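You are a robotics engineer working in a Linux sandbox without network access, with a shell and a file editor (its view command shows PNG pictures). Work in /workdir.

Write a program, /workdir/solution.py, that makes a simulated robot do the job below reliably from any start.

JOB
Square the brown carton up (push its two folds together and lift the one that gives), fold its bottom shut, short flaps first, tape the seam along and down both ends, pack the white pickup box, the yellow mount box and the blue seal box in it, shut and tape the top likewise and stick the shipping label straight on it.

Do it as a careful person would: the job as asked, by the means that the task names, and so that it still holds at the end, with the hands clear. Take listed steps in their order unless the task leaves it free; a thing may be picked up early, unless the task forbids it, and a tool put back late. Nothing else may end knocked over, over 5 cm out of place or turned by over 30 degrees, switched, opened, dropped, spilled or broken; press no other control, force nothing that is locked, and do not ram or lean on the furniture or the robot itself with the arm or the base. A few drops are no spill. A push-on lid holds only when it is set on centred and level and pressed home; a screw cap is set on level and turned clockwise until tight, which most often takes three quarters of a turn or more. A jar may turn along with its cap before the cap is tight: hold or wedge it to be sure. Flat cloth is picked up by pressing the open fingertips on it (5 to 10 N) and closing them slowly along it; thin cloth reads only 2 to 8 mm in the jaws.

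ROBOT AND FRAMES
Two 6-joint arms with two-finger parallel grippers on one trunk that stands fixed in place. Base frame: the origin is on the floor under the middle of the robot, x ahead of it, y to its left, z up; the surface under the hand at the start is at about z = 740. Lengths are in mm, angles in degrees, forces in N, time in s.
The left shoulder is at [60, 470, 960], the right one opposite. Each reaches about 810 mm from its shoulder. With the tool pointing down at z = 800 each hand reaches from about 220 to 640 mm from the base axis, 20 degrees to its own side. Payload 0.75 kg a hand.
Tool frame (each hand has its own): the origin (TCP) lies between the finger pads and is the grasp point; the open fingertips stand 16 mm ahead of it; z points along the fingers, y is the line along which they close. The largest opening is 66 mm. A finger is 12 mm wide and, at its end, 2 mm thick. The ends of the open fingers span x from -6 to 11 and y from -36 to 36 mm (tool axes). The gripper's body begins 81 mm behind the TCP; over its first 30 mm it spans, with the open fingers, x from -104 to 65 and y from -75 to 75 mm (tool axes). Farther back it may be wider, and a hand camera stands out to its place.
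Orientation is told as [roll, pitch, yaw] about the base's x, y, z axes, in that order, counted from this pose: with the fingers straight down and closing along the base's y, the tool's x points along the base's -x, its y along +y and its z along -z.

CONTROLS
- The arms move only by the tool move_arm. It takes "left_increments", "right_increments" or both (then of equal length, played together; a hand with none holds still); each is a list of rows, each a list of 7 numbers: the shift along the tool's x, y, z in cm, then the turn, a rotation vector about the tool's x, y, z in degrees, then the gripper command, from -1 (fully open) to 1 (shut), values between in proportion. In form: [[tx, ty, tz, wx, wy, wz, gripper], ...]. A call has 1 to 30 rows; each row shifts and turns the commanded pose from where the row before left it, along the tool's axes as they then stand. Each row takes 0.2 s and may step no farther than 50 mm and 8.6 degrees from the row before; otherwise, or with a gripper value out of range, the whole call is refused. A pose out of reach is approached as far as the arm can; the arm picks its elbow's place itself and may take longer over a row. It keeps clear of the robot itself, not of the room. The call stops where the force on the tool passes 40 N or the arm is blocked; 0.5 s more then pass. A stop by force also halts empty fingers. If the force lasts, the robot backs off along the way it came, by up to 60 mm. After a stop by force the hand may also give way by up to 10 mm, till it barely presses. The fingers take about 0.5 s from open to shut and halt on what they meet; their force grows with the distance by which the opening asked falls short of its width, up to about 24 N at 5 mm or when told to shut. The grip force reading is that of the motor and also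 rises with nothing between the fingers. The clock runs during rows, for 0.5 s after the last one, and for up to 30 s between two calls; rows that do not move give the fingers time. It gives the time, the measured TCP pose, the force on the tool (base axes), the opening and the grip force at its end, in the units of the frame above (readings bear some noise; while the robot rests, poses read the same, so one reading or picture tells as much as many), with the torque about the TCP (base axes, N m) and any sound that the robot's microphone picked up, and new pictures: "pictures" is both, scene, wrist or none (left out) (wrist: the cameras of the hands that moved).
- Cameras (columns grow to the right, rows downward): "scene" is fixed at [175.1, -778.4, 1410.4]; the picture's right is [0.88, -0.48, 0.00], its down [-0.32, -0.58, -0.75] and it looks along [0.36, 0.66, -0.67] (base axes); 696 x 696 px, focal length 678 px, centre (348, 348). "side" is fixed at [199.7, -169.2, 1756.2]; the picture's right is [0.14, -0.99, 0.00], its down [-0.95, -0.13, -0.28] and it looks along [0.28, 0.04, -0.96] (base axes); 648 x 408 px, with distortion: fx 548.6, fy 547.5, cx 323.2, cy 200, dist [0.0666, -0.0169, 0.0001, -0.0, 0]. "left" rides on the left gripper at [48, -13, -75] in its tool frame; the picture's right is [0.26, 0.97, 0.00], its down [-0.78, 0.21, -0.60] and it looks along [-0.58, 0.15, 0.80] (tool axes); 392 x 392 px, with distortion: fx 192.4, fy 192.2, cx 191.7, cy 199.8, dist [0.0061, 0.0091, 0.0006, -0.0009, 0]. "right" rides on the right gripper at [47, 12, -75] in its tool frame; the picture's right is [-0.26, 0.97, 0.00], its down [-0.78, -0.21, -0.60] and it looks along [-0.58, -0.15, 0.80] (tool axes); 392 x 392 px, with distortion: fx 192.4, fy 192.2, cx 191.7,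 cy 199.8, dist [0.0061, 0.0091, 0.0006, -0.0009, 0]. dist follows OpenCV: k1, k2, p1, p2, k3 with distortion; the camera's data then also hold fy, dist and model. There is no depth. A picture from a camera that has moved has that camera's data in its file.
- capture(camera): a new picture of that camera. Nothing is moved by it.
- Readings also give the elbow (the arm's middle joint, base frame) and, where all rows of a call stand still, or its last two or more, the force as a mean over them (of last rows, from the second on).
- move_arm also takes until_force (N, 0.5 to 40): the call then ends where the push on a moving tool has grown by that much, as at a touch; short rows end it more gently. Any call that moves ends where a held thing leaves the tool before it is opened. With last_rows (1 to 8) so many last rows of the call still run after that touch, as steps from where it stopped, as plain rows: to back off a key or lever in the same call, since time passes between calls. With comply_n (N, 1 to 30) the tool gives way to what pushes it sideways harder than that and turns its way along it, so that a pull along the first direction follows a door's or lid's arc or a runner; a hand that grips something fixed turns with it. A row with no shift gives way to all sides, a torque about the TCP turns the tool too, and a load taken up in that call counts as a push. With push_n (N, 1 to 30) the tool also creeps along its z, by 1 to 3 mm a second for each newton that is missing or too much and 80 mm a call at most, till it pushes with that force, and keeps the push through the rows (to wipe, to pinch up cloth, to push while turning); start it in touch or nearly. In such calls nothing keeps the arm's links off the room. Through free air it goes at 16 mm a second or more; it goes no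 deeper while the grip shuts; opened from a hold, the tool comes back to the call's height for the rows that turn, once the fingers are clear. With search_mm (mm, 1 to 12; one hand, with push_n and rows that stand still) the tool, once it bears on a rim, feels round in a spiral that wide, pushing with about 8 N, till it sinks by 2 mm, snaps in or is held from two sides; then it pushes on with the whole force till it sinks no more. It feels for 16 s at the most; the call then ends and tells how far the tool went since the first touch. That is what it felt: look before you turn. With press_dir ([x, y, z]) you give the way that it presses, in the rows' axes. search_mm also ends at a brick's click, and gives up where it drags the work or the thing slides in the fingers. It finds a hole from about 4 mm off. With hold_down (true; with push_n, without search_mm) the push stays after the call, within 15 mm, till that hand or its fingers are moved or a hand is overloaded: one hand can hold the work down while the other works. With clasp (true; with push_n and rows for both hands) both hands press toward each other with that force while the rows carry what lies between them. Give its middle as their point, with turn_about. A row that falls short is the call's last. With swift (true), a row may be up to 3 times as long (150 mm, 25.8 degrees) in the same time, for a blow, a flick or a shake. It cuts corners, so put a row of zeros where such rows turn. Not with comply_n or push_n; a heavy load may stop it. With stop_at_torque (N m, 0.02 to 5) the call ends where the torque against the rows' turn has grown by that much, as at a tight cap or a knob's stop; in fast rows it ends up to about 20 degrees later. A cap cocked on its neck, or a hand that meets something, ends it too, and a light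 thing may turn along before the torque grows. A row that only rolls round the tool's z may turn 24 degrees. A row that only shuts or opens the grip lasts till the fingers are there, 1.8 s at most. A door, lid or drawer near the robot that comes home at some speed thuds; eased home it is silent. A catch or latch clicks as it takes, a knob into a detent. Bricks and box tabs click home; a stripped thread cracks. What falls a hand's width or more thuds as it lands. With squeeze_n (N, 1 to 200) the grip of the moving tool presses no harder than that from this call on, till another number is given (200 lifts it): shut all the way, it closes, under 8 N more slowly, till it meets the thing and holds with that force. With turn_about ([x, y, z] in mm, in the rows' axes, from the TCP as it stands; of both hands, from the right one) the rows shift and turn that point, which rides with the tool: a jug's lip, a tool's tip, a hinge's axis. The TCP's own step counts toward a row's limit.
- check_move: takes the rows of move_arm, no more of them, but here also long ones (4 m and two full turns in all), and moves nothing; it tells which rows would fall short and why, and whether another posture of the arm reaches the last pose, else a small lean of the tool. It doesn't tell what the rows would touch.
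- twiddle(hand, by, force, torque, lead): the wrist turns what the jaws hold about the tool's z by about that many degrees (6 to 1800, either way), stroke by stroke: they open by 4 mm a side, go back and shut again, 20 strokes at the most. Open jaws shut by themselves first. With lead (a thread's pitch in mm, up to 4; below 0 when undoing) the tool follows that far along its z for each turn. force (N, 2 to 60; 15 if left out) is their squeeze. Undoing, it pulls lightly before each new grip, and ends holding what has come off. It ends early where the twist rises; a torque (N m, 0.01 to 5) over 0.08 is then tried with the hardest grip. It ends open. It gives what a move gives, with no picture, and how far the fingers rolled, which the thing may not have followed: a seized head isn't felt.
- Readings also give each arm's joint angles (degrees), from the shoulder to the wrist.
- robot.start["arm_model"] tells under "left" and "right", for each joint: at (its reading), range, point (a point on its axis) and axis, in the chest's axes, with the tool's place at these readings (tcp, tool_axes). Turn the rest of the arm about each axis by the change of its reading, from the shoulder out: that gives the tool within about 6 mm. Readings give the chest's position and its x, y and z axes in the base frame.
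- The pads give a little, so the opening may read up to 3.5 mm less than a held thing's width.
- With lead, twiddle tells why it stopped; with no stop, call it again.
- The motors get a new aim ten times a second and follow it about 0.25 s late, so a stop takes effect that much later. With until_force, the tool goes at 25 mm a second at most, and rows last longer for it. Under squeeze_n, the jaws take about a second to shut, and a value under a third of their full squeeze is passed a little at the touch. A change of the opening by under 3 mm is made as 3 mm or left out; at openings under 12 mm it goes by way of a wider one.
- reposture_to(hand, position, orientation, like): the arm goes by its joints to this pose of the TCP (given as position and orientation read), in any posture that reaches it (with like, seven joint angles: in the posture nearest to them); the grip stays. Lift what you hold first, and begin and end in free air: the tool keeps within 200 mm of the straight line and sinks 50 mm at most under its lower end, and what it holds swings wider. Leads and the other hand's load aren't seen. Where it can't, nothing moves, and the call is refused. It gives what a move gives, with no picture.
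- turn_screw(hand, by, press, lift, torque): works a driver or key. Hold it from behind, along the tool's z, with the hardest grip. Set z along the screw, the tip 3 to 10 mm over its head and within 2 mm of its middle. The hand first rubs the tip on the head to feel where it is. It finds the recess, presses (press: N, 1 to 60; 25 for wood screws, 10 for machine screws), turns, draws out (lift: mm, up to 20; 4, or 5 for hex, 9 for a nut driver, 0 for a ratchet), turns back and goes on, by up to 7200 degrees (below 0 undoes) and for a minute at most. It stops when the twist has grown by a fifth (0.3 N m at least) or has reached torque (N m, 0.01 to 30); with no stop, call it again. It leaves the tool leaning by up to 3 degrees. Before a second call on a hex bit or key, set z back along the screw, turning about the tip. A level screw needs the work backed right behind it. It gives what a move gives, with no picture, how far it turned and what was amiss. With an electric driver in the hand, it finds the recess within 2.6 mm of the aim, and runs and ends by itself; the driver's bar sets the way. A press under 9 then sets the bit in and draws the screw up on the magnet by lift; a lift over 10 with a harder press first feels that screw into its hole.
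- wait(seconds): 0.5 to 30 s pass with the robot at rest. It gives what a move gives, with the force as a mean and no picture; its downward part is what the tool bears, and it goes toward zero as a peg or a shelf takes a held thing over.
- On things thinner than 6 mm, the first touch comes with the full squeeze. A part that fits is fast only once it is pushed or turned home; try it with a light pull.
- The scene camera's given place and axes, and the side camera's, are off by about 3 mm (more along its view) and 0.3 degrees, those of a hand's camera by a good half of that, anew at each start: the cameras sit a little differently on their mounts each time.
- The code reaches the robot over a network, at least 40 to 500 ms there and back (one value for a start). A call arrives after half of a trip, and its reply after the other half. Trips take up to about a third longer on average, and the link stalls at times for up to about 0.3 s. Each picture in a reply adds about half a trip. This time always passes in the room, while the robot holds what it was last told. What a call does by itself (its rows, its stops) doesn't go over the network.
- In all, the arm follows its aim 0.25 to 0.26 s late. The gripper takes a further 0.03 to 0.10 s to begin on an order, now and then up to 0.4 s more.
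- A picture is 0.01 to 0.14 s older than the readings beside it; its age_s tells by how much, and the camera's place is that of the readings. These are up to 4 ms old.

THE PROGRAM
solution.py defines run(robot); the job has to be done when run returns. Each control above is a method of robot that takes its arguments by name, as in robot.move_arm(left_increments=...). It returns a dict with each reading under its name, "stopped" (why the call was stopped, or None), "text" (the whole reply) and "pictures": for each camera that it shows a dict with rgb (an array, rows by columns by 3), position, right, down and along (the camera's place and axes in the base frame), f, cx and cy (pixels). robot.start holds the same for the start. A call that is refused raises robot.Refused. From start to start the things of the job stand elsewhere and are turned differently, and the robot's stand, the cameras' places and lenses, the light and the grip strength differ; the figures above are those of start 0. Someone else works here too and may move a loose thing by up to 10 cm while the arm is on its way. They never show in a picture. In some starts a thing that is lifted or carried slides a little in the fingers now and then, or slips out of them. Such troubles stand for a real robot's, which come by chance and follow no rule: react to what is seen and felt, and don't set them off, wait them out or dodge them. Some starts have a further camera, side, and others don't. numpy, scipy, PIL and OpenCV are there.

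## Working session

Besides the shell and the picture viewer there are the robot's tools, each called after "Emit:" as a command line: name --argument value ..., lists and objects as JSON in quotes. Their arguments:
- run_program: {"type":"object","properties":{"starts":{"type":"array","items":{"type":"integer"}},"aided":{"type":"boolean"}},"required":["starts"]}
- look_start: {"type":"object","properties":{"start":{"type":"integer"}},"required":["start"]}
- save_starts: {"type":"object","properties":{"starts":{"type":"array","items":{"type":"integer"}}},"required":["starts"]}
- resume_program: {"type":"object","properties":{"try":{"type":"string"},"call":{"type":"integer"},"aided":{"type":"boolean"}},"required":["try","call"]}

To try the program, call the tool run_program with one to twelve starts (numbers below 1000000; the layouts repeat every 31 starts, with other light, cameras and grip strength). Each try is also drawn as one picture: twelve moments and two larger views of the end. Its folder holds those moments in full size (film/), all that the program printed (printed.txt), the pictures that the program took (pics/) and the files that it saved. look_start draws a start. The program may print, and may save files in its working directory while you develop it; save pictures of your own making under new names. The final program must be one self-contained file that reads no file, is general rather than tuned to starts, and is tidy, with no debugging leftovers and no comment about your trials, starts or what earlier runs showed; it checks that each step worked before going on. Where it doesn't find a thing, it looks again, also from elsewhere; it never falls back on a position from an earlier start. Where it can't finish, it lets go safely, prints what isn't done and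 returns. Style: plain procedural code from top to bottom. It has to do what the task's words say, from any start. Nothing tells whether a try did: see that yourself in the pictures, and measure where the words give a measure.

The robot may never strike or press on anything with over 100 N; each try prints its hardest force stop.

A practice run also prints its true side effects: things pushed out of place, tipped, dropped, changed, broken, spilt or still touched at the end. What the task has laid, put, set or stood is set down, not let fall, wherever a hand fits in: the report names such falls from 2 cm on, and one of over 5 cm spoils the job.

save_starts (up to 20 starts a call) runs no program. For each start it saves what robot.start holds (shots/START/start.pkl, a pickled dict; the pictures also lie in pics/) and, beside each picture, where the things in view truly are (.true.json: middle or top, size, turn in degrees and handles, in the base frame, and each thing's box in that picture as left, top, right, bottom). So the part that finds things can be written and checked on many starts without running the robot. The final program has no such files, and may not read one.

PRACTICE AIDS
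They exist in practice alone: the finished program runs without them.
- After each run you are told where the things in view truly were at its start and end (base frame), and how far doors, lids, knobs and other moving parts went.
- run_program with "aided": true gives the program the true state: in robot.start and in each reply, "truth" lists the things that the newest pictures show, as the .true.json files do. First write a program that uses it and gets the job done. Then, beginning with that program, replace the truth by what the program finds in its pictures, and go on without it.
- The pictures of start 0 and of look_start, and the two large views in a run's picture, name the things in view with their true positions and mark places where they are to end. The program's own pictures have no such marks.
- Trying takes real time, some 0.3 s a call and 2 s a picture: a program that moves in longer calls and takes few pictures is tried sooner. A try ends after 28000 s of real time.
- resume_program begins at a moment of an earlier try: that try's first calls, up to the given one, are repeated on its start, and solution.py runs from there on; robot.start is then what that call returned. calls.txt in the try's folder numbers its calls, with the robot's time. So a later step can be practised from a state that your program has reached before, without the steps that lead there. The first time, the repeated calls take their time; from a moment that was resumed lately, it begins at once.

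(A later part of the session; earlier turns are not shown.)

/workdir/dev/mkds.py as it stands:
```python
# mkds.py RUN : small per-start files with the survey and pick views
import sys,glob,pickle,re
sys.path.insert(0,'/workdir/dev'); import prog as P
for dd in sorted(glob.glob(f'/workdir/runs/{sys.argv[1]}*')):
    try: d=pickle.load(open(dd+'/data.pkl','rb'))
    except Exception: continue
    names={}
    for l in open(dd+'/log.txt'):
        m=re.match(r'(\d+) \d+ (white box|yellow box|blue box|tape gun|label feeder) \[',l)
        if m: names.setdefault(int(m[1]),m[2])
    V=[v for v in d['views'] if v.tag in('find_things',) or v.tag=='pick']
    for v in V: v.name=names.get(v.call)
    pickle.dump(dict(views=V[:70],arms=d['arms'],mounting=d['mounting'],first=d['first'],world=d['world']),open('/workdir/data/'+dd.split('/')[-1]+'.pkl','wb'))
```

Emit:
run_program --starts '[6,13,14,16,17,19,27,29,18,22,7,23]' --aided true

```text
start 6: the program ran to its end; ended at 1772 s after 984 calls; force stops 0; side effects: none; picture: runs/090_start6/film.png
truly, at the start (base frame, mm): white pickup box middle [442.0, -482.0, 757.0], turned 73.0 degrees; brown carton inside top [466.0, -101.0, 818.0], turned -105.0 degrees; yellow mount box middle [405.0, 211.0, 760.0], turned 155.0 degrees; blue seal box middle [411.0, 115.0, 755.0], turned 85.0 degrees; shipping label middle [613.0, -426.0, 815.0], turned -96.0 degrees; brown carton back bottom flap middle [385.0, -235.0, 751.0], turned to 0.0 degrees (shut 90.0, open 0.0); brown carton right bottom flap middle [380.0, -270.0, 744.0], turned to -0.0 degrees (shut 90.0, open 0.0); brown carton back wall middle [471.0, -257.0, 751.0], turned to 178.0 degrees (shut 90.0, open 0.0); brown carton right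 wall middle [462.0, -292.0, 744.0], turned to 2.0 degrees (shut 90.0, open 0.0); brown carton front bottom flap middle [423.0, -90.0, 742.0], turned to 0.0 degrees (shut 90.0, open 0.0); brown carton left bottom flap middle [436.0, -57.0, 748.0], turned to 0.0 degrees (shut 90.0, open 0.0); brown carton back top flap middle [557.0, -280.0, 751.0], turned to 0.0 degrees (shut 90.0, open 0.0); brown carton right top flap middle [544.0, -313.0, 744.0], turned to -0.0 degrees (shut 90.0, open 0.0); brown carton left wall middle [518.0, -78.0, 748.0], turned to 2.0 degrees (shut 90.0, open 0.0); brown carton front top flap middle [595.0, -135.0, 742.0], turned to 0.0 degrees (shut 90.0, open 0.0); brown carton left top flap middle [600.0, -100.0, 748.0], turned to 0.0 degrees (shut 90.0, open 0.0)
truly, at the end (base frame, mm): brown carton middle [494.0, 27.0, 792.0], turned -92.0 degrees; white pickup box middle [381.0, -14.0, 764.0], turned -91.0 degrees; brown carton inside top [417.0, 29.0, 748.0], turned -92.0 degrees; yellow mount box middle [451.0, -23.0, 767.0], turned -91.0 degrees; blue seal box middle [419.0, 82.0, 762.0], turned -1.0 degrees; shipping label middle [420.0, 27.0, 845.0], turned -2.0 degrees
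truly, parts that move: brown carton back bottom flap turns from 90 (shut) to 0 (open) degrees: 0 at the start, 0 to 90.3 on the way, 90 at the end; brown carton right bottom flap turns from 90 (shut) to 0 (open) degrees: -0 at the start, -0 to 100.7 on the way, 89.8 at the end; brown carton back wall turns from 90 (shut) to 0 (open) degrees: 178 at the start, 45 to 178 on the way, 92.6 at the end; brown carton right wall turns from 90 (shut) to 0 (open) degrees: 2 at the start, 2 to 135 on the way, 87.4 at the end; brown carton front bottom flap turns from 90 (shut) to 0 (open) degrees: 0 at the start, -3.9 to 90.3 on the way, 90 at the end; brown carton left bottom flap turns from 90 (shut) to 0 (open) degrees: 0 at the start, 0 to 103.6 on the way, 89.7 at the end; brown carton back top flap turns from 90 (shut) to 0 (open) degrees: 0 at the start, -32.1 to 90.3 on the way, 90.3 at the end; brown carton right top flap turns from 90 (shut) to 0 (open) degrees: -0 at the start, -0 to 99.7 on the way, 90 at the end

start 13: the program ran to its end; ended at 1904 s after 1027 calls; force stops 0; side effects: none; picture: runs/090_start13/film.png
truly, at the start (base frame, mm): brown carton middle [394.0, -102.0, 742.0], turned -60.0 degrees; white pickup box middle [357.0, -459.0, 757.0], turned -115.0 degrees; brown carton inside top [355.0, -124.0, 818.0], turned -60.0 degrees; yellow mount box middle [320.0, 206.0, 760.0], turned -63.0 degrees; blue seal box middle [336.0, 86.0, 755.0], turned -145.0 degrees; shipping label middle [480.0, -476.0, 815.0], turned -60.0 degrees; brown carton back bottom flap middle [391.0, -276.0, 751.0], turned to 0.0 degrees (shut 90.0, open 0.0); label feeder middle [502.0, -463.0, 777.0], turned -60.0 degrees; brown carton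 back wall middle [468.0, -232.0, 751.0], turned to 178.0 degrees (shut 90.0, open 0.0); brown carton back top flap middle [545.0, -189.0, 751.0], turned to 0.0 degrees (shut 90.0, open 0.0); brown carton left wall middle [377.0, -72.0, 748.0], turned to 2.0 degrees (shut 90.0, open 0.0); brown carton left bottom flap middle [303.0, -113.0, 748.0], turned to 0.0 degrees (shut 90.0, open 0.0); brown carton front bottom flap middle [317.0, -146.0, 742.0], turned to 0.0 degrees (shut 90.0, open 0.0); brown carton left top flap middle [450.0, -30.0, 748.0], turned to 0.0 degrees (shut 90.0, open 0.0); brown carton front top flap middle [471.0, -58.0, 742.0], turned to 0.0 degrees (shut 90.0, open 0.0); leaflet middle [759.0, -278.0, 873.0], turned -80.0 degrees
truly, at the end (base frame, mm): brown carton middle [467.0, -42.0, 792.0], turned -91.0 degrees; white pickup box middle [360.0, -85.0, 764.0], turned -90.0 degrees; brown carton inside top [391.0, -41.0, 748.0], turned -91.0 degrees; yellow mount box middle [428.0, -93.0, 767.0], turned 89.0 degrees; blue seal box middle [396.0, 13.0, 762.0], turned -89.0 degrees; shipping label middle [391.0, -50.0, 845.0], turned -1.0 degrees; label feeder middle [502.0, -463.0, 777.0], turned -60.0 degrees
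truly, parts that move: brown carton back bottom flap turns from 90 (shut) to 0 (open) degrees: 0 at the start, -0.2 to 90.3 on the way, 90 at the end; brown carton back wall turns from 90 (shut) to 0 (open) degrees: 178 at the start, 45 to 178 on the way, 92.6 at the end; brown carton back top flap turns from 90 (shut) to 0 (open) degrees: 0 at the start, -33.5 to 90.3 on the way, 90.3 at the end; brown carton left wall turns from 90 (shut) to 0 (open) degrees: 2 at the start, 2 to 135 on the way, 87.4 at the end; brown carton left bottom flap turns from 90 (shut) to 0 (open) degrees: 0 at the start, -0.9 to 101.8 on the way, 89.7 at the end; brown carton front bottom flap turns from 90 (shut) to 0 (open) degrees: 0 at the start, -3.8 to 90.3 on the way, 90 at the end; brown carton left top flap turns from 90 (shut) to 0 (open) degrees: 0 at the start, -0.3 to 100.1 on the way, 90 at the end; brown carton front top flap turns from 90 (shut) to 0 (open) degrees: 0 at the start, -40.6 to 90.3 on the way, 90.3 at the end

start 14: the program ran to its end; ended at 2067 s after 1018 calls; force stops 0; side effects: none; picture: runs/090_start14/film.png
truly, at the start (base frame, mm): brown carton middle [404.0, -140.0, 742.0], turned -81.0 degrees; white pickup box middle [308.0, -471.0, 757.0], turned 161.0 degrees; brown carton inside top [360.0, -147.0, 818.0], turned -81.0 degrees; yellow mount box middle [356.0, 218.0, 760.0], turned 136.0 degrees; blue seal box middle [317.0, 65.0, 755.0], turned 16.0 degrees; shipping label middle [482.0, -496.0, 815.0], turned -120.0 degrees; brown carton back bottom flap middle [339.0, -302.0, 751.0], turned to 0.0 degrees (shut 90.0, open 0.0); brown carton right bottom flap middle [349.0, -336.0, 744.0], turned to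 -0.0 degrees (shut 90.0, open 0.0); brown carton back wall middle [427.0, -288.0, 751.0], turned to 178.0 degrees (shut 90.0, open 0.0); brown carton right wall middle [433.0, -323.0, 744.0], turned to 2.0 degrees (shut 90.0, open 0.0); brown carton back top flap middle [515.0, -274.0, 751.0], turned to 0.0 degrees (shut 90.0, open 0.0); brown carton right top flap middle [517.0, -309.0, 744.0], turned to -0.0 degrees (shut 90.0, open 0.0); brown carton front bottom flap middle [316.0, -154.0, 742.0], turned to 0.0 degrees (shut 90.0, open 0.0); brown carton left bottom flap middle [314.0, -118.0, 748.0], turned to 0.0 degrees (shut 90.0, open 0.0); label feeder middle [504.0, -509.0, 777.0], turned -120.0 degrees; brown carton left wall middle [398.0, -105.0, 748.0], turned to 2.0 degrees (shut 90.0, open 0.0)
truly, at the end (base frame, mm): brown carton middle [460.0, -110.0, 792.0], turned -92.0 degrees; white pickup box middle [351.0, -151.0, 764.0], turned -92.0 degrees; brown carton inside top [383.0, -108.0, 748.0], turned -92.0 degrees; yellow mount box middle [415.0, -164.0, 767.0], turned -93.0 degrees; shipping label middle [381.0, -115.0, 845.0], turned -1.0 degrees; brown carton right top flap middle [379.0, -185.0, 839.0], turned to 90.0 degrees (shut 90.0, open 0.0); label feeder middle [504.0, -509.0, 777.0], turned -120.0 degrees; brown carton right wall middle [380.0, -223.0, 792.0], turned to 87.4 degrees (shut 90.0, open 0.0)
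truly, parts that move: brown carton back bottom flap turns from 90 (shut) to 0 (open) degrees: 0 at the start, 0 to 90.3 on the way, 90 at the end; brown carton right bottom flap turns from 90 (shut) to 0 (open) degrees: -0 at the start, -0.3 to 103.7 on the way, 89.8 at the end; brown carton back wall turns from 90 (shut) to 0 (open) degrees: 178 at the start, 45 to 178 on the way, 92.6 at the end; brown carton right wall turns from 90 (shut) to 0 (open) degrees: 2 at the start, 2 to 135 on the way, 87.4 at the end; brown carton back top flap turns from 90 (shut) to 0 (open) degrees: 0 at the start, -34.7 to 90.3 on the way, 90.3 at the end; brown carton right top flap turns from 90 (shut) to 0 (open) degrees: -0 at the start, -0.7 to 99.6 on the way, 90 at the end; brown carton front bottom flap turns from 90 (shut) to 0 (open) degrees: 0 at the start, -3.5 to 90.3 on the way, 90 at the end; brown carton left bottom flap turns from 90 (shut) to 0 (open) degrees: 0 at the start, -1.1 to 103.1 on the way, 89.7 at the end

start 16: the program ran to its end; ended at 2562 s after 1190 calls; force stops 0; side effects: none; picture: runs/090_start16/film.png
truly, at the start (base frame, mm): white pickup box middle [391.0, -503.0, 757.0], turned -72.0 degrees; brown carton inside top [441.0, -83.0, 818.0], turned -78.0 degrees; yellow mount box middle [398.0, 240.0, 760.0], turned -95.0 degrees; blue seal box middle [364.0, 99.0, 755.0], turned -164.0 degrees; shipping label middle [599.0, -444.0, 815.0], turned -75.0 degrees; brown carton left bottom flap middle [394.0, -57.0, 748.0], turned to 0.0 degrees (shut 90.0, open 0.0); brown carton front bottom flap middle [398.0, -92.0, 742.0], turned to 0.0 degrees (shut 90.0, open 0.0); brown carton left wall middle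 [477.0, -39.0, 748.0], turned to 2.0 degrees (shut 90.0, open 0.0); brown carton back bottom flap middle [430.0, -239.0, 751.0], turned to 0.0 degrees (shut 90.0, open 0.0); brown carton left top flap middle [560.0, -21.0, 748.0], turned to 0.0 degrees (shut 90.0, open 0.0); brown carton front top flap middle [571.0, -54.0, 742.0], turned to 0.0 degrees (shut 90.0, open 0.0); red tape gun middle [556.0, 228.0, 769.0], turned -85.0 degrees; brown carton back wall middle [517.0, -220.0, 751.0], turned to 178.0 degrees (shut 90.0, open 0.0); brown carton back top flap middle [603.0, -201.0, 751.0], turned to 0.0 degrees (shut 90.0, open 0.0); label feeder middle [624.0, -437.0, 777.0], turned -75.0 degrees
truly, at the end (base frame, mm): brown carton middle [465.0, 6.0, 792.0], turned -94.0 degrees; white pickup box middle [350.0, -32.0, 764.0], turned -93.0 degrees; yellow mount box middle [421.0, -45.0, 767.0], turned 86.0 degrees; blue seal box middle [393.0, 67.0, 762.0], turned 88.0 degrees; shipping label middle [385.0, 4.0, 845.0], turned -3.0 degrees
truly, parts that move: brown carton left bottom flap turns from 90 (shut) to 0 (open) degrees: 0 at the start, -0.2 to 102.3 on the way, 89.7 at the end; brown carton front bottom flap turns from 90 (shut) to 0 (open) degrees: 0 at the start, -3.6 to 90.3 on the way, 90 at the end; brown carton left wall turns from 90 (shut) to 0 (open) degrees: 2 at the start, 2 to 135 on the way, 87.4 at the end; brown carton back bottom flap turns from 90 (shut) to 0 (open) degrees: 0 at the start, 0 to 90.3 on the way, 90 at the end; brown carton left top flap turns from 90 (shut) to 0 (open) degrees: 0 at the start, -0.6 to 99.8 on the way, 90 at the end; brown carton front top flap turns from 90 (shut) to 0 (open) degrees: 0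 at the start, -38.5 to 90.3 on the way, 90.2 at the end; brown carton back wall turns from 90 (shut) to 0 (open) degrees: 178 at the start, 45 to 178 on the way, 92.6 at the end; brown carton back top flap turns from 90 (shut) to 0 (open) degrees: 0 at the start, -34.7 to 90.3 on the way, 90.3 at the end

start 17: the program ran to its end; ended at 2166 s after 1055 calls; force stops 0; side effects: none; picture: runs/090_start17/film.png
truly, at the start (base frame, mm): brown carton middle [421.0, -64.0, 742.0], turned -65.0 degrees; white pickup box middle [322.0, -371.0, 757.0], turned -96.0 degrees; brown carton inside top [381.0, -83.0, 818.0], turned -65.0 degrees; yellow mount box middle [380.0, 226.0, 760.0], turned -128.0 degrees; blue seal box middle [306.0, 120.0, 755.0], turned -23.0 degrees; shipping label middle [552.0, -402.0, 815.0], turned -125.0 degrees; label feeder middle [574.0, -417.0, 777.0], turned -125.0 degrees; brown carton right bottom flap middle [423.0, -268.0, 744.0], turned to -0.0 degrees (shut 90.0, open 0.0); brown carton back bottom flap middle [405.0, -238.0, 751.0], turned to 0.0 degrees (shut 90.0, open 0.0); brown carton left wall middle [406.0, -32.0, 748.0], turned to 2.0 degrees (shut 90.0, open 0.0); brown carton right wall middle [500.0, -232.0, 744.0], turned to 2.0 degrees (shut 90.0, open 0.0); brown carton left bottom flap middle [329.0, -69.0, 748.0], turned to 0.0 degrees (shut 90.0, open 0.0); brown carton left top flap middle [483.0, 4.0, 748.0], turned to 0.0 degrees (shut 90.0, open 0.0); brown carton back wall middle [485.0, -200.0, 751.0], turned to 178.0 degrees (shut 90.0, open 0.0); brown carton front bottom flap middle [341.0, -102.0, 742.0], turned to 0.0 degrees (shut 90.0, open 0.0); brown carton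 front top flap middle [501.0, -26.0, 742.0], turned to 0.0 degrees (shut 90.0, open 0.0)
truly, at the end (base frame, mm): brown carton middle [474.0, 8.0, 792.0], turned -92.0 degrees; white pickup box middle [364.0, -32.0, 764.0], turned -94.0 degrees; brown carton inside top [397.0, 12.0, 748.0], turned -92.0 degrees; yellow mount box middle [372.0, 360.0, 760.0], turned 54.0 degrees; blue seal box middle [296.0, 399.0, 755.0], turned -23.0 degrees; shipping label middle [552.0, -402.0, 815.0], turned -125.0 degrees; brown carton left top flap middle [402.0, 120.0, 877.0], turned to -0.2 degrees (shut 90.0, open 0.0); red tape gun middle [576.0, 340.0, 769.0], turned -57.0 degrees; brown carton left wall middle [402.0, 120.0, 792.0], turned to 87.5 degrees (shut 90.0, open 0.0); brown carton left bottom flap middle [402.0, 82.0, 746.0], turned to 89.9 degrees (shut 90.0, open 0.0); brown carton back top flap middle [312.0, 9.0, 880.0], turned to -12.7 degrees (shut 90.0, open 0.0); brown carton back wall middle [320.0, 9.0, 792.0], turned to 92.5 degrees (shut 90.0, open 0.0); brown carton front top flap middle [484.0, 8.0, 880.0], turned to -16.3 degrees (shut 90.0, open 0.0); brown carton back bottom flap middle [358.0, 7.0, 742.0], turned to 90.2 degrees (shut 90.0, open 0.0); brown carton front bottom flap middle [436.0, 10.0, 742.0], turned to 90.2 degrees (shut 90.0, open 0.0)
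truly, parts that move: brown carton right bottom flap turns from 90 (shut) to 0 (open) degrees: -0 at the start, -0.1 to 103 on the way, 89.9 at the end; brown carton back bottom flap turns from 90 (shut) to 0 (open) degrees: 0 at the start, 0 to 90.3 on the way, 90.2 at the end; brown carton left wall turns from 90 (shut) to 0 (open) degrees: 2 at the start, 2 to 135 on the way, 87.5 at the end; brown carton right wall turns from 90 (shut) to 0 (open) degrees: 2 at the start, 2 to 135 on the way, 87.5 at the end; brown carton left bottom flap turns from 90 (shut) to 0 (open) degrees: 0 at the start, 0 to 101.9 on the way, 89.9 at the end; brown carton left top flap turns from 90 (shut) to 0 (open) degrees: 0 at the start, -0.2 to 2.2 on the way, -0.2 at the end; brown carton back wall turns from 90 (shut) to 0 (open) degrees: 178 at the start, 45 to 178 on the way, 92.5 at the end; brown carton front bottom flap turns from 90 (shut) to 0 (open) degrees: 0 at the start, -4 to 90.3 on the way, 90.2 at the end

start 19: the program ran to its end; ended at 1805 s after 993 calls; force stops 0; side effects: none; picture: runs/090_start19/film.png
truly, at the start (base frame, mm): brown carton middle [469.0, -138.0, 742.0], turned -92.0 degrees; white pickup box middle [404.0, -515.0, 757.0], turned -95.0 degrees; brown carton inside top [425.0, -137.0, 818.0], turned -92.0 degrees; yellow mount box middle [388.0, 218.0, 760.0], turned 142.0 degrees; blue seal box middle [374.0, 72.0, 755.0], turned -106.0 degrees; shipping label middle [555.0, -466.0, 815.0], turned -88.0 degrees; brown carton back bottom flap middle [375.0, -285.0, 751.0], turned to 0.0 degrees (shut 90.0, open 0.0); brown carton right bottom flap middle [378.0, -320.0, 744.0], turned to -0.0 degrees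 (shut 90.0, open 0.0); brown carton back wall middle [464.0, -288.0, 751.0], turned to 178.0 degrees (shut 90.0, open 0.0); brown carton right wall middle [463.0, -323.0, 744.0], turned to 2.0 degrees (shut 90.0, open 0.0); brown carton left bottom flap middle [386.0, -100.0, 748.0], turned to 0.0 degrees (shut 90.0, open 0.0); brown carton front bottom flap middle [381.0, -135.0, 742.0], turned to 0.0 degrees (shut 90.0, open 0.0); brown carton left wall middle [471.0, -103.0, 748.0], turned to 2.0 degrees (shut 90.0, open 0.0); brown carton back top flap middle [553.0, -291.0, 751.0], turned to 0.0 degrees (shut 90.0, open 0.0); brown carton left top flap middle [556.0, -106.0, 748.0], turned to 0.0 degrees (shut 90.0, open 0.0); label feeder middle [581.0, -465.0, 777.0], turned -88.0 degrees
truly, at the end (base frame, mm): brown carton middle [472.0, 8.0, 792.0], turned -92.0 degrees; white pickup box middle [361.0, -36.0, 764.0], turned 88.0 degrees; brown carton inside top [395.0, 11.0, 748.0], turned -92.0 degrees; yellow mount box middle [429.0, -42.0, 767.0], turned -90.0 degrees; blue seal box middle [398.0, 66.0, 762.0], turned 179.0 degrees; shipping label middle [394.0, 4.0, 845.0], turned -2.0 degrees
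truly, parts that move: brown carton back bottom flap turns from 90 (shut) to 0 (open) degrees: 0 at the start, 0 to 90.3 on the way, 90 at the end; brown carton right bottom flap turns from 90 (shut) to 0 (open) degrees: -0 at the start, -1.2 to 102.2 on the way, 89.8 at the end; brown carton back wall turns from 90 (shut) to 0 (open) degrees: 178 at the start, 45 to 178 on the way, 92.6 at the end; brown carton right wall turns from 90 (shut) to 0 (open) degrees: 2 at the start, 2 to 135 on the way, 87.4 at the end; brown carton left bottom flap turns from 90 (shut) to 0 (open) degrees: 0 at the start, -0.4 to 103.9 on the way, 89.7 at the end; brown carton front bottom flap turns from 90 (shut) to 0 (open) degrees: 0 at the start, -3.8 to 90.3 on the way, 90 at the end; brown carton left wall turns from 90 (shut) to 0 (open) degrees: 2 at the start, 2 to 135 on the way, 87.4 at the end; brown carton back top flap turns from 90 (shut) to 0 (open) degrees: 0 at the start, -34.1 to 90.3 on the way, 90.3 at the end

start 27: the program ran to its end; ended at 1939 s after 986 calls; force stops 0; side effects: none; picture: runs/090_start27/film.png
truly, at the start (base frame, mm): white pickup box middle [347.0, -466.0, 757.0], turned 74.0 degrees; brown carton inside top [344.0, -86.0, 818.0], turned -98.0 degrees; yellow mount box middle [317.0, 345.0, 760.0], turned -43.0 degrees; blue seal box middle [335.0, 95.0, 755.0], turned -144.0 degrees; shipping label middle [555.0, -363.0, 815.0], turned -101.0 degrees; brown carton back wall middle [367.0, -241.0, 751.0], turned to 178.0 degrees (shut 90.0, open 0.0); brown carton back top flap middle [455.0, -254.0, 751.0], turned to 0.0 degrees (shut 90.0, open 0.0); brown carton right top flap middle [446.0, -288.0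, 744.0], turned to -0.0 degrees (shut 90.0, open 0.0); brown carton back bottom flap middle [279.0, -228.0, 751.0], turned to 0.0 degrees (shut 90.0, open 0.0); label feeder middle [581.0, -368.0, 777.0], turned -101.0 degrees; brown carton front top flap middle [477.0, -105.0, 742.0], turned to 0.0 degrees (shut 90.0, open 0.0); brown carton left wall middle [394.0, -58.0, 748.0], turned to 2.0 degrees (shut 90.0, open 0.0); brown carton left bottom flap middle [310.0, -45.0, 748.0], turned to 0.0 degrees (shut 90.0, open 0.0); brown carton front bottom flap middle [301.0, -80.0, 742.0], turned to 0.0 degrees (shut 90.0, open 0.0); brown carton left top flap middle [478.0, -70.0, 748.0], turned to 0.0 degrees (shut 90.0, open 0.0)
truly, at the end (base frame, mm): brown carton middle [472.0, 7.0, 792.0], turned -93.0 degrees; white pickup box middle [363.0, -33.0, 764.0], turned 88.0 degrees; brown carton inside top [395.0, 11.0, 748.0], turned -93.0 degrees; yellow mount box middle [429.0, -45.0, 767.0], turned 86.0 degrees; blue seal box middle [401.0, 65.0, 762.0], turned -4.0 degrees; shipping label middle [394.0, 8.0, 845.0], turned -3.0 degrees
truly, parts that move: brown carton back wall turns from 90 (shut) to 0 (open) degrees: 178 at the start, 45 to 178 on the way, 91.9 at the end; brown carton back top flap turns from 90 (shut) to 0 (open) degrees: 0 at the start, -34.5 to 90.3 on the way, 90.3 at the end; brown carton right top flap turns from 90 (shut) to 0 (open) degrees: -0 at the start, -0 to 101.8 on the way, 90 at the end; brown carton back bottom flap turns from 90 (shut) to 0 (open) degrees: 0 at the start, 0 to 90.3 on the way, 90 at the end; brown carton front top flap turns from 90 (shut) to 0 (open) degrees: 0 at the start, -40.2 to 90.3 on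 the way, 90.3 at the end; brown carton left wall turns from 90 (shut) to 0 (open) degrees: 2 at the start, 2 to 135 on the way, 88.1 at the end; brown carton left bottom flap turns from 90 (shut) to 0 (open) degrees: 0 at the start, 0 to 102.9 on the way, 89.7 at the end; brown carton front bottom flap turns from 90 (shut) to 0 (open) degrees: 0 at the start, -3.4 to 90.3 on the way, 90 at the end

start 29: the program ran to its end; ended at 2075 s after 1149 calls; force stops 0; side effects: none; picture: runs/090_start29/film.png
truly, at the start (base frame, mm): white pickup box middle [389.0, -457.0, 757.0], turned -48.0 degrees; brown carton inside top [380.0, -105.0, 818.0], turned -95.0 degrees; yellow mount box middle [403.0, 304.0, 760.0], turned -122.0 degrees; blue seal box middle [335.0, 63.0, 755.0], turned -11.0 degrees; shipping label middle [492.0, -496.0, 815.0], turned -90.0 degrees; brown carton left bottom flap middle [343.0, -67.0, 748.0], turned to 0.0 degrees (shut 90.0, open 0.0); brown carton back bottom flap middle [322.0, -250.0, 751.0], turned to 0.0 degrees (shut 90.0, open 0.0); brown carton front bottom flap middle [336.0, -101.0, 742.0], turned to 0.0 degrees (shut 90.0, open 0.0); brown carton right bottom flap middle [323.0, -286.0, 744.0], turned to -0.0 degrees (shut 90.0, open 0.0); brown carton back wall middle [411.0, -258.0, 751.0], turned to 178.0 degrees (shut 90.0, open 0.0); brown carton right wall middle [407.0, -294.0, 744.0], turned to 2.0 degrees (shut 90.0, open 0.0); brown carton left wall middle [427.0, -74.0, 748.0], turned to 2.0 degrees (shut 90.0, open 0.0); brown carton back top flap middle [499.0, -266.0, 751.0], turned to 0.0 degrees (shut 90.0, open 0.0); brown carton right top flap middle [492.0, -301.0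, 744.0], turned to -0.0 degrees (shut 90.0, open 0.0); brown carton left top flap middle [512.0, -82.0, 748.0], turned to 0.0 degrees (shut 90.0, open 0.0); brown carton front top flap middle [513.0, -117.0, 742.0], turned to 0.0 degrees (shut 90.0, open 0.0)
truly, at the end (base frame, mm): brown carton middle [467.0, 7.0, 792.0], turned -92.0 degrees; white pickup box middle [355.0, -33.0, 764.0], turned 88.0 degrees; yellow mount box middle [421.0, -44.0, 767.0], turned -91.0 degrees; blue seal box middle [393.0, 63.0, 762.0], turned -92.0 degrees; shipping label middle [392.0, 6.0, 845.0], turned -2.0 degrees; label feeder middle [518.0, -496.0, 777.0], turned -90.0 degrees
truly, parts that move: brown carton left bottom flap turns from 90 (shut) to 0 (open) degrees: 0 at the start, -0.2 to 101.5 on the way, 89.7 at the end; brown carton back bottom flap turns from 90 (shut) to 0 (open) degrees: 0 at the start, 0 to 90.3 on the way, 90 at the end; brown carton front bottom flap turns from 90 (shut) to 0 (open) degrees: 0 at the start, -3.8 to 90.3 on the way, 90 at the end; brown carton right bottom flap turns from 90 (shut) to 0 (open) degrees: -0 at the start, -0 to 103.4 on the way, 89.8 at the end; brown carton back wall turns from 90 (shut) to 0 (open) degrees: 178 at the start, 45 to 178 on the way, 92.6 at the end; brown carton right wall turns from 90 (shut) to 0 (open) degrees: 2 at the start, 2 to 135 on the way, 87.4 at the end; brown carton left wall turns from 90 (shut) to 0 (open) degrees: 2 at the start, 2 to 135 on the way, 87.4 at the end; brown carton back top flap turns from 90 (shut) to 0 (open) degrees: 0 at the start, -32.3 to 90.3 on the way, 90.3 at the end

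start 18: the program ran to its end; ended at 1342 s after 655 calls; force stops 4, the hardest at 57 N; side effects: pack label is still touched; picture: runs/090_start18/film.png
truly, at the start (base frame, mm): brown carton middle [345.0, -29.0, 742.0], turned -75.0 degrees; white pickup box middle [321.0, -395.0, 757.0], turned -105.0 degrees; brown carton inside top [302.0, -40.0, 818.0], turned -75.0 degrees; yellow mount box middle [346.0, 365.0, 760.0], turned -126.0 degrees; blue seal box middle [357.0, 181.0, 755.0], turned -74.0 degrees; shipping label middle [413.0, -402.0, 815.0], turned -85.0 degrees; brown carton right wall middle [393.0, -208.0, 744.0], turned to 2.0 degrees (shut 90.0, open 0.0); brown carton right bottom flap middle [310.0, -230.0, 744.0], turned to -0.0 degrees (shut 90.0, open 0.0); brown carton back wall middle [384.0, -174.0, 751.0], turned to 178.0 degrees (shut 90.0, open 0.0); brown carton back bottom flap middle [298.0, -197.0, 751.0], turned to 0.0 degrees (shut 90.0, open 0.0); label feeder middle [438.0, -400.0, 777.0], turned -85.0 degrees; brown carton back top flap middle [470.0, -151.0, 751.0], turned to 0.0 degrees (shut 90.0, open 0.0); brown carton left wall middle [337.0, 5.0, 748.0], turned to 2.0 degrees (shut 90.0, open 0.0); brown carton left top flap middle [419.0, 27.0, 748.0], turned to 0.0 degrees (shut 90.0, open 0.0); brown carton left bottom flap middle [254.0, -17.0, 748.0], turned to 0.0 degrees (shut 90.0, open 0.0); brown carton front top flap middle [431.0, -6.0, 742.0], turned to 0.0 degrees (shut 90.0, open 0.0)
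truly, at the end (base frame, mm): brown carton middle [459.0, 8.0, 792.0], turned -92.0 degrees; white pickup box middle [321.0, -395.0, 757.0], turned -105.0 degrees; brown carton inside top [383.0, 11.0, 748.0], turned -92.0 degrees; yellow mount box middle [305.0, 399.0, 760.0], turned -126.0 degrees; blue seal box middle [425.0, 418.0, 755.0], turned -74.0 degrees; shipping label middle [413.0, -402.0, 816.0], turned -85.0 degrees; label feeder middle [439.0, -400.0, 777.0], turned -85.0 degrees; brown carton right wall middle [378.0, -104.0, 792.0], turned to 87.5 degrees (shut 90.0, open 0.0); brown carton right top flap middle [379.0, -103.0, 877.0], turned to 0.7 degrees (shut 90.0, open 0.0); brown carton right bottom flap middle [378.0, -66.0, 746.0], turned to 89.9 degrees (shut 90.0, open 0.0); brown carton back wall middle [306.0, 8.0, 792.0], turned to 92.5 degrees (shut 90.0, open 0.0); brown carton back top flap middle [296.0, 8.0, 880.0], turned to -14.3 degrees (shut 90.0, open 0.0); brown carton back bottom flap middle [344.0, 6.0, 742.0], turned to 90.2 degrees (shut 90.0, open 0.0); brown carton front bottom flap middle [421.0, 10.0, 742.0], turned to 90.2 degrees (shut 90.0, open 0.0); brown carton left top flap middle [387.0, 120.0, 877.0], turned to 0.4 degrees (shut 90.0, open 0.0); brown carton front top flap middle [471.0, 8.0, 879.0], turned to -18.2 degrees (shut 90.0, open 0.0)
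truly, parts that move: brown carton right wall turns from 90 (shut) to 0 (open) degrees: 2 at the start, 2 to 135 on the way, 87.5 at the end; brown carton right bottom flap turns from 90 (shut) to 0 (open) degrees: -0 at the start, -0 to 102.5 on the way, 89.9 at the end; brown carton back wall turns from 90 (shut) to 0 (open) degrees: 178 at the start, 45 to 178 on the way, 92.5 at the end; brown carton back bottom flap turns from 90 (shut) to 0 (open) degrees: 0 at the start, -0.1 to 90.3 on the way, 90.2 at the end; brown carton back top flap turns from 90 (shut) to 0 (open) degrees: 0 at the start, -34.1 to 3.8 on the way, -14.3 at the end; brown carton left wall turns from 90 (shut) to 0 (open) degrees: 2 at the start, 2 to 135 on the way, 87.5 at the end; brown carton left top flap turns from 90 (shut) to 0 (open) degrees: 0 at the start, 0 to 3.2 on the way, 0.4 at the end; brown carton left bottom flap turns from 90 (shut) to 0 (open) degrees: 0 at the start, 0 to 106.7 on the way, 89.9 at the end

start 22: the program ran to its end; ended at 2082 s after 1015 calls; force stops 0; side effects: none; picture: runs/090_start22/film.png
truly, at the start (base frame, mm): brown carton middle [379.0, -60.0, 742.0], turned -81.0 degrees; white pickup box middle [508.0, -560.0, 757.0], turned 161.0 degrees; brown carton inside top [335.0, -67.0, 818.0], turned -81.0 degrees; yellow mount box middle [357.0, 274.0, 760.0], turned -64.0 degrees; blue seal box middle [370.0, 150.0, 755.0], turned 146.0 degrees; shipping label middle [485.0, -411.0, 815.0], turned -94.0 degrees; brown carton left wall middle [374.0, -25.0, 748.0], turned to 2.0 degrees (shut 90.0, open 0.0); brown carton left bottom flap middle [290.0, -38.0, 748.0], turned to 0.0 degrees (shut 90.0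, open 0.0); brown carton left top flap middle [458.0, -13.0, 748.0], turned to 0.0 degrees (shut 90.0, open 0.0); brown carton front bottom flap middle [291.0, -73.0, 742.0], turned to 0.0 degrees (shut 90.0, open 0.0); brown carton front top flap middle [467.0, -47.0, 742.0], turned to 0.0 degrees (shut 90.0, open 0.0); brown carton back bottom flap middle [313.0, -222.0, 751.0], turned to 0.0 degrees (shut 90.0, open 0.0); brown carton back wall middle [401.0, -208.0, 751.0], turned to 178.0 degrees (shut 90.0, open 0.0); brown carton back top flap middle [489.0, -195.0, 751.0], turned to 0.0 degrees (shut 90.0, open 0.0); red tape gun middle [518.0, 256.0, 769.0], turned -86.0 degrees; label feeder middle [511.0, -413.0, 777.0], turned -94.0 degrees
truly, at the end (base frame, mm): brown carton middle [464.0, -48.0, 792.0], turned -92.0 degrees; white pickup box middle [351.0, -86.0, 764.0], turned -92.0 degrees; brown carton inside top [387.0, -45.0, 748.0], turned -92.0 degrees; yellow mount box middle [422.0, -103.0, 767.0], turned 88.0 degrees; blue seal box middle [391.0, 8.0, 762.0], turned -1.0 degrees; shipping label middle [386.0, -54.0, 845.0], turned -2.0 degrees; label feeder middle [511.0, -413.0, 777.0], turned -94.0 degrees
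truly, parts that move: brown carton left wall turns from 90 (shut) to 0 (open) degrees: 2 at the start, 2 to 135 on the way, 87.4 at the end; brown carton left bottom flap turns from 90 (shut) to 0 (open) degrees: 0 at the start, 0 to 101.8 on the way, 89.7 at the end; brown carton left top flap turns from 90 (shut) to 0 (open) degrees: 0 at the start, 0 to 100.1 on the way, 90 at the end; brown carton front bottom flap turns from 90 (shut) to 0 (open) degrees: 0 at the start, -3.8 to 90.3 on the way, 90 at the end; brown carton front top flap turns from 90 (shut) to 0 (open) degrees: 0 at the start, -39 to 90.3 on the way, 90.2 at the end; brown carton back bottom flap turns from 90 (shut) to 0 (open) degrees: 0 at the start, -0.1 to 90.3 on the way, 90 at the end; brown carton back wall turns from 90 (shut) to 0 (open) degrees: 178 at the start, 45 to 178 on the way, 92.6 at the end; brown carton back top flap turns from 90 (shut) to 0 (open) degrees: 0 at the start, -33.5 to 90.3 on the way, 90.3 at the end

start 7: the program ran to its end; ended at 2198 s after 1103 calls; force stops 0; side effects: none; picture: runs/090_start7/film.png
truly, at the start (base frame, mm): white pickup box middle [398.0, -383.0, 757.0], turned 113.0 degrees; brown carton inside top [415.0, 75.0, 818.0], turned -90.0 degrees; yellow mount box middle [371.0, 434.0, 760.0], turned 31.0 degrees; blue seal box middle [345.0, 225.0, 755.0], turned -74.0 degrees; shipping label middle [490.0, -300.0, 815.0], turned -90.0 degrees; brown carton back bottom flap middle [371.0, -75.0, 751.0], turned to 0.0 degrees (shut 90.0, open 0.0); brown carton right bottom flap middle [375.0, -110.0, 744.0], turned to -0.0 degrees (shut 90.0, open 0.0); brown carton back wall middle [460.0, -75.0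, 751.0], turned to 178.0 degrees (shut 90.0, open 0.0); brown carton right wall middle [460.0, -110.0, 744.0], turned to 2.0 degrees (shut 90.0, open 0.0); brown carton left bottom flap middle [375.0, 110.0, 748.0], turned to 0.0 degrees (shut 90.0, open 0.0); brown carton left wall middle [460.0, 110.0, 748.0], turned to 2.0 degrees (shut 90.0, open 0.0); brown carton front bottom flap middle [371.0, 75.0, 742.0], turned to 0.0 degrees (shut 90.0, open 0.0); brown carton back top flap middle [549.0, -75.0, 751.0], turned to 0.0 degrees (shut 90.0, open 0.0); brown carton right top flap middle [545.0, -110.0, 744.0], turned to -0.0 degrees (shut 90.0, open 0.0); brown carton left top flap middle [545.0, 110.0, 748.0], turned to 0.0 degrees (shut 90.0, open 0.0); red tape gun middle [524.0, 381.0, 769.0], turned -80.0 degrees
truly, at the end (base frame, mm): brown carton middle [472.0, 16.0, 792.0], turned -97.0 degrees; white pickup box middle [358.0, -11.0, 764.0], turned -97.0 degrees; yellow mount box middle [426.0, -27.0, 767.0], turned -94.0 degrees; blue seal box middle [405.0, 84.0, 762.0], turned 173.0 degrees; shipping label middle [382.0, 8.0, 845.0], turned 0.0 degrees
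truly, parts that move: brown carton back bottom flap turns from 90 (shut) to 0 (open) degrees: 0 at the start, 0 to 90.3 on the way, 90 at the end; brown carton right bottom flap turns from 90 (shut) to 0 (open) degrees: -0 at the start, -0.8 to 104.7 on the way, 89.7 at the end; brown carton back wall turns from 90 (shut) to 0 (open) degrees: 178 at the start, 45 to 178 on the way, 90.5 at the end; brown carton right wall turns from 90 (shut) to 0 (open) degrees: 2 at the start, 2 to 135 on the way, 89.5 at the end; brown carton left bottom flap turns from 90 (shut) to 0 (open) degrees: 0 at the start, -0.6 to 101.1 on the way, 89.7 at the end; brown carton left wall turns from 90 (shut) to 0 (open) degrees: 2 at the start, 2 to 135 on the way, 89.5 at the end; brown carton front bottom flap turns from 90 (shut) to 0 (open) degrees: 0 at the start, -4.1 to 90.3 on the way, 90 at the end; brown carton back top flap turns from 90 (shut) to 0 (open) degrees: 0 at the start, -34.4 to 90.3 on the way, 90.3 at the end

start 23: the program ran to its end; ended at 2264 s after 1032 calls; force stops 0; side effects: none; picture: runs/090_start23/film.png
truly, at the start (base frame, mm): white pickup box middle [386.0, -423.0, 757.0], turned -34.0 degrees; brown carton inside top [431.0, 12.0, 818.0], turned -112.0 degrees; yellow mount box middle [351.0, 438.0, 760.0], turned 174.0 degrees; blue seal box middle [350.0, 303.0, 755.0], turned -168.0 degrees; shipping label middle [605.0, -334.0, 815.0], turned -111.0 degrees; brown carton left bottom flap middle [406.0, 60.0, 748.0], turned to 0.0 degrees (shut 90.0, open 0.0); brown carton back bottom flap middle [334.0, -110.0, 751.0], turned to 0.0 degrees (shut 90.0, open 0.0); brown carton right bottom flap middle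 [324.0, -144.0, 744.0], turned to -0.0 degrees (shut 90.0, open 0.0); brown carton front bottom flap middle [390.0, 29.0, 742.0], turned to 0.0 degrees (shut 90.0, open 0.0); brown carton back wall middle [416.0, -143.0, 751.0], turned to 178.0 degrees (shut 90.0, open 0.0); brown carton right wall middle [403.0, -176.0, 744.0], turned to 2.0 degrees (shut 90.0, open 0.0); brown carton left wall middle [485.0, 28.0, 748.0], turned to 2.0 degrees (shut 90.0, open 0.0); red tape gun middle [514.0, 346.0, 769.0], turned -99.0 degrees; brown carton back top flap middle [499.0, -176.0, 751.0], turned to 0.0 degrees (shut 90.0, open 0.0); brown carton right top flap middle [482.0, -208.0, 744.0], turned to -0.0 degrees (shut 90.0, open 0.0); brown carton left top flap middle [564.0, -3.0, 748.0], turned to 0.0 degrees (shut 90.0, open 0.0)
truly, at the end (base frame, mm): brown carton middle [465.0, 13.0, 792.0], turned -91.0 degrees; white pickup box middle [353.0, -35.0, 764.0], turned 89.0 degrees; brown carton inside top [388.0, 14.0, 748.0], turned -91.0 degrees; yellow mount box middle [421.0, -35.0, 767.0], turned -86.0 degrees; blue seal box middle [388.0, 68.0, 762.0], turned 0.0 degrees; shipping label middle [386.0, 4.0, 845.0], turned 0.0 degrees
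truly, parts that move: brown carton left bottom flap turns from 90 (shut) to 0 (open) degrees: 0 at the start, 0 to 103.9 on the way, 89.7 at the end; brown carton back bottom flap turns from 90 (shut) to 0 (open) degrees: 0 at the start, 0 to 90.3 on the way, 90 at the end; brown carton right bottom flap turns from 90 (shut) to 0 (open) degrees: -0 at the start, -0.7 to 102.5 on the way, 89.7 at the end; brown carton front bottom flap turns from 90 (shut) to 0 (open) degrees: 0 at the start, -4.2 to 90.3 on the way, 90 at the end; brown carton back wall turns from 90 (shut) to 0 (open) degrees: 178 at the start, 45 to 178 on the way, 92.6 at the end; brown carton right wall turns from 90 (shut) to 0 (open) degrees: 2 at the start, 2 to 135 on the way, 87.4 at the end; brown carton left wall turns from 90 (shut) to 0 (open) degrees: 2 at the start, 2 to 135 on the way, 87.4 at the end; brown carton back top flap turns from 90 (shut) to 0 (open) degrees: 0 at the start, -32.1 to 90.3 on the way, 90.3 at the end
```

```bash
cd /workdir/dev; python3 mkds.py 090; cat sum.py | head -30; python3 sum.py 090 | sed 's/Lfeeder[^TL|]*//g' | grep -v '^ *$' | cut -c1-190
```

```text
# sum.py RUN: one line per start: troubles, tape results, label
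import sys,glob,re
for dd in sorted(glob.glob(f'/workdir/runs/{sys.argv[1]}*'),key=lambda d:int(d.split('start')[1])):
    out=[dd.split('start')[1]+':']
    for l in open(dd+'/log.txt'):
        w=l.split()
        if w[2]=='tape' and w[3]!='gun':
            t=''.join('?' if x=='nan' else '#' if int(x)>=10 else '.' for x in w[3:]); out.append('T' if '.' not in t and '?' not in t else f'T@{w[0]}[{t[:21]} {t[21:25]} {t[25:]}]')
        elif w[2] in('SAY','ERROR','GAVE'): out.append(f'\n    {w[0]} '+re.sub(r"[()'\[\],]|; the commanded.*?one\.",'',' '.join(w[2:]))[:190]+'\n   ')
        elif w[2]=='STOP' and 'held thing' not in l: out.append(f'STOP@{w[0]}')
        elif w[2]=='label' and w[3]!='way': out.append('L'+' '.join(w[3:]))
        elif w[2]=='end,': out.append(f'| {w[0]} calls {w[4]} s')
    print(*out)
6: T T L[-2 -2 -1] 0.60 | 984 calls 2643 s
7: 
    369 SAY Taking it up again: the tape gun slipped out of the left hand. pick 1236 move 385 check_grips 295
    427 SAY Could not shut and tape its bottom: the roller does not get over the near edge. shut_and_tape 1967 run_tape 1898
    T T L[-0 6 -176] 0.89 | 1103 calls 3356 s
13: T T L[-2 -0 -1] 0.88 | 1027 calls 2826 s
14: T T L[-2 -0 0] 0.84 | 1018 calls 3038 s
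16: T 
    773 SAY Could not pack the boxes: the white box slipped out of the right hand. pack_boxes 2072 pack 2053 travel 564 move 385 check_grips 295
    T L[-2 2 1] 0.79 | 1190 calls 3539 s
17: 
    172 SAY Could not make room: the yellow box is not clearly seen. make_room 2213 clear 1315 carry 1253 pick 1216 inspect 1148
    T 
    772 SAY Could not pack the boxes: the yellow box is not clearly seen. pack_boxes 2072 pack 2046 pick 1216 inspect 1148
    848 SAY Could not pack the boxes: the yellow box is not clearly seen. pack_boxes 2072 pack 2046 pick 1216 inspect 1148
    926 SAY Could not pack the boxes: the yellow box is not clearly seen. pack_boxes 2072 pack 2046 pick 1216 inspect 1148
    1053 SAY Could not pack the boxes: the yellow box is not clearly seen. pack_boxes 2072 pack 2046 pick 1216 inspect 1148
    1054 GAVE UP pack the boxes
    | 1055 calls 2785 s
18: T STOP@581 
    581 SAY Could not pack the boxes: stopped in row 3 right hand: the force on the tool passed its limit at 51 N the readings are from after the stop pack_boxes 2072 pack 2046 pick 1223 go 
    STOP@605 
    605 SAY Could not pack the boxes: stopped in row 3 right hand: the force on the tool passed its limit at 56 N the readings are from after the stop pack_boxes 2072 pack 2046 pick 1223 go 
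    STOP@629 
    629 SAY Could not pack the boxes: stopped in row 3 right hand: the force on the tool passed its limit at 57 N the readings are from after the stop pack_boxes 2072 pack 2046 pick 1223 go 
    STOP@653 
    653 SAY Could not pack the boxes: stopped in row 3 right hand: the force on the tool passed its limit at 50 N the readings are from after the stop pack_boxes 2072 pack 2046 pick 1223 go 
    654 GAVE UP pack the boxes
    | 655 calls 1882 s
19: T T L[0 0 1] 0.86 | 993 calls 2677 s
22: T T L[-4 2 -0] 0.86 | 1015 calls 3056 s
23: T T L[-4 2 -178] 0.82 | 1032 calls 3284 s
27: T T L[-0 2 0] 0.86 | 986 calls 2847 s
29: 
    414 SAY Taking it up again: the tape gun slipped out of the left hand. pick 1236 move 385 check_grips 295
    T@543[##################### #### ....] T T L[-2 -2 1] 0.88 | 1149 calls 3161 s
```

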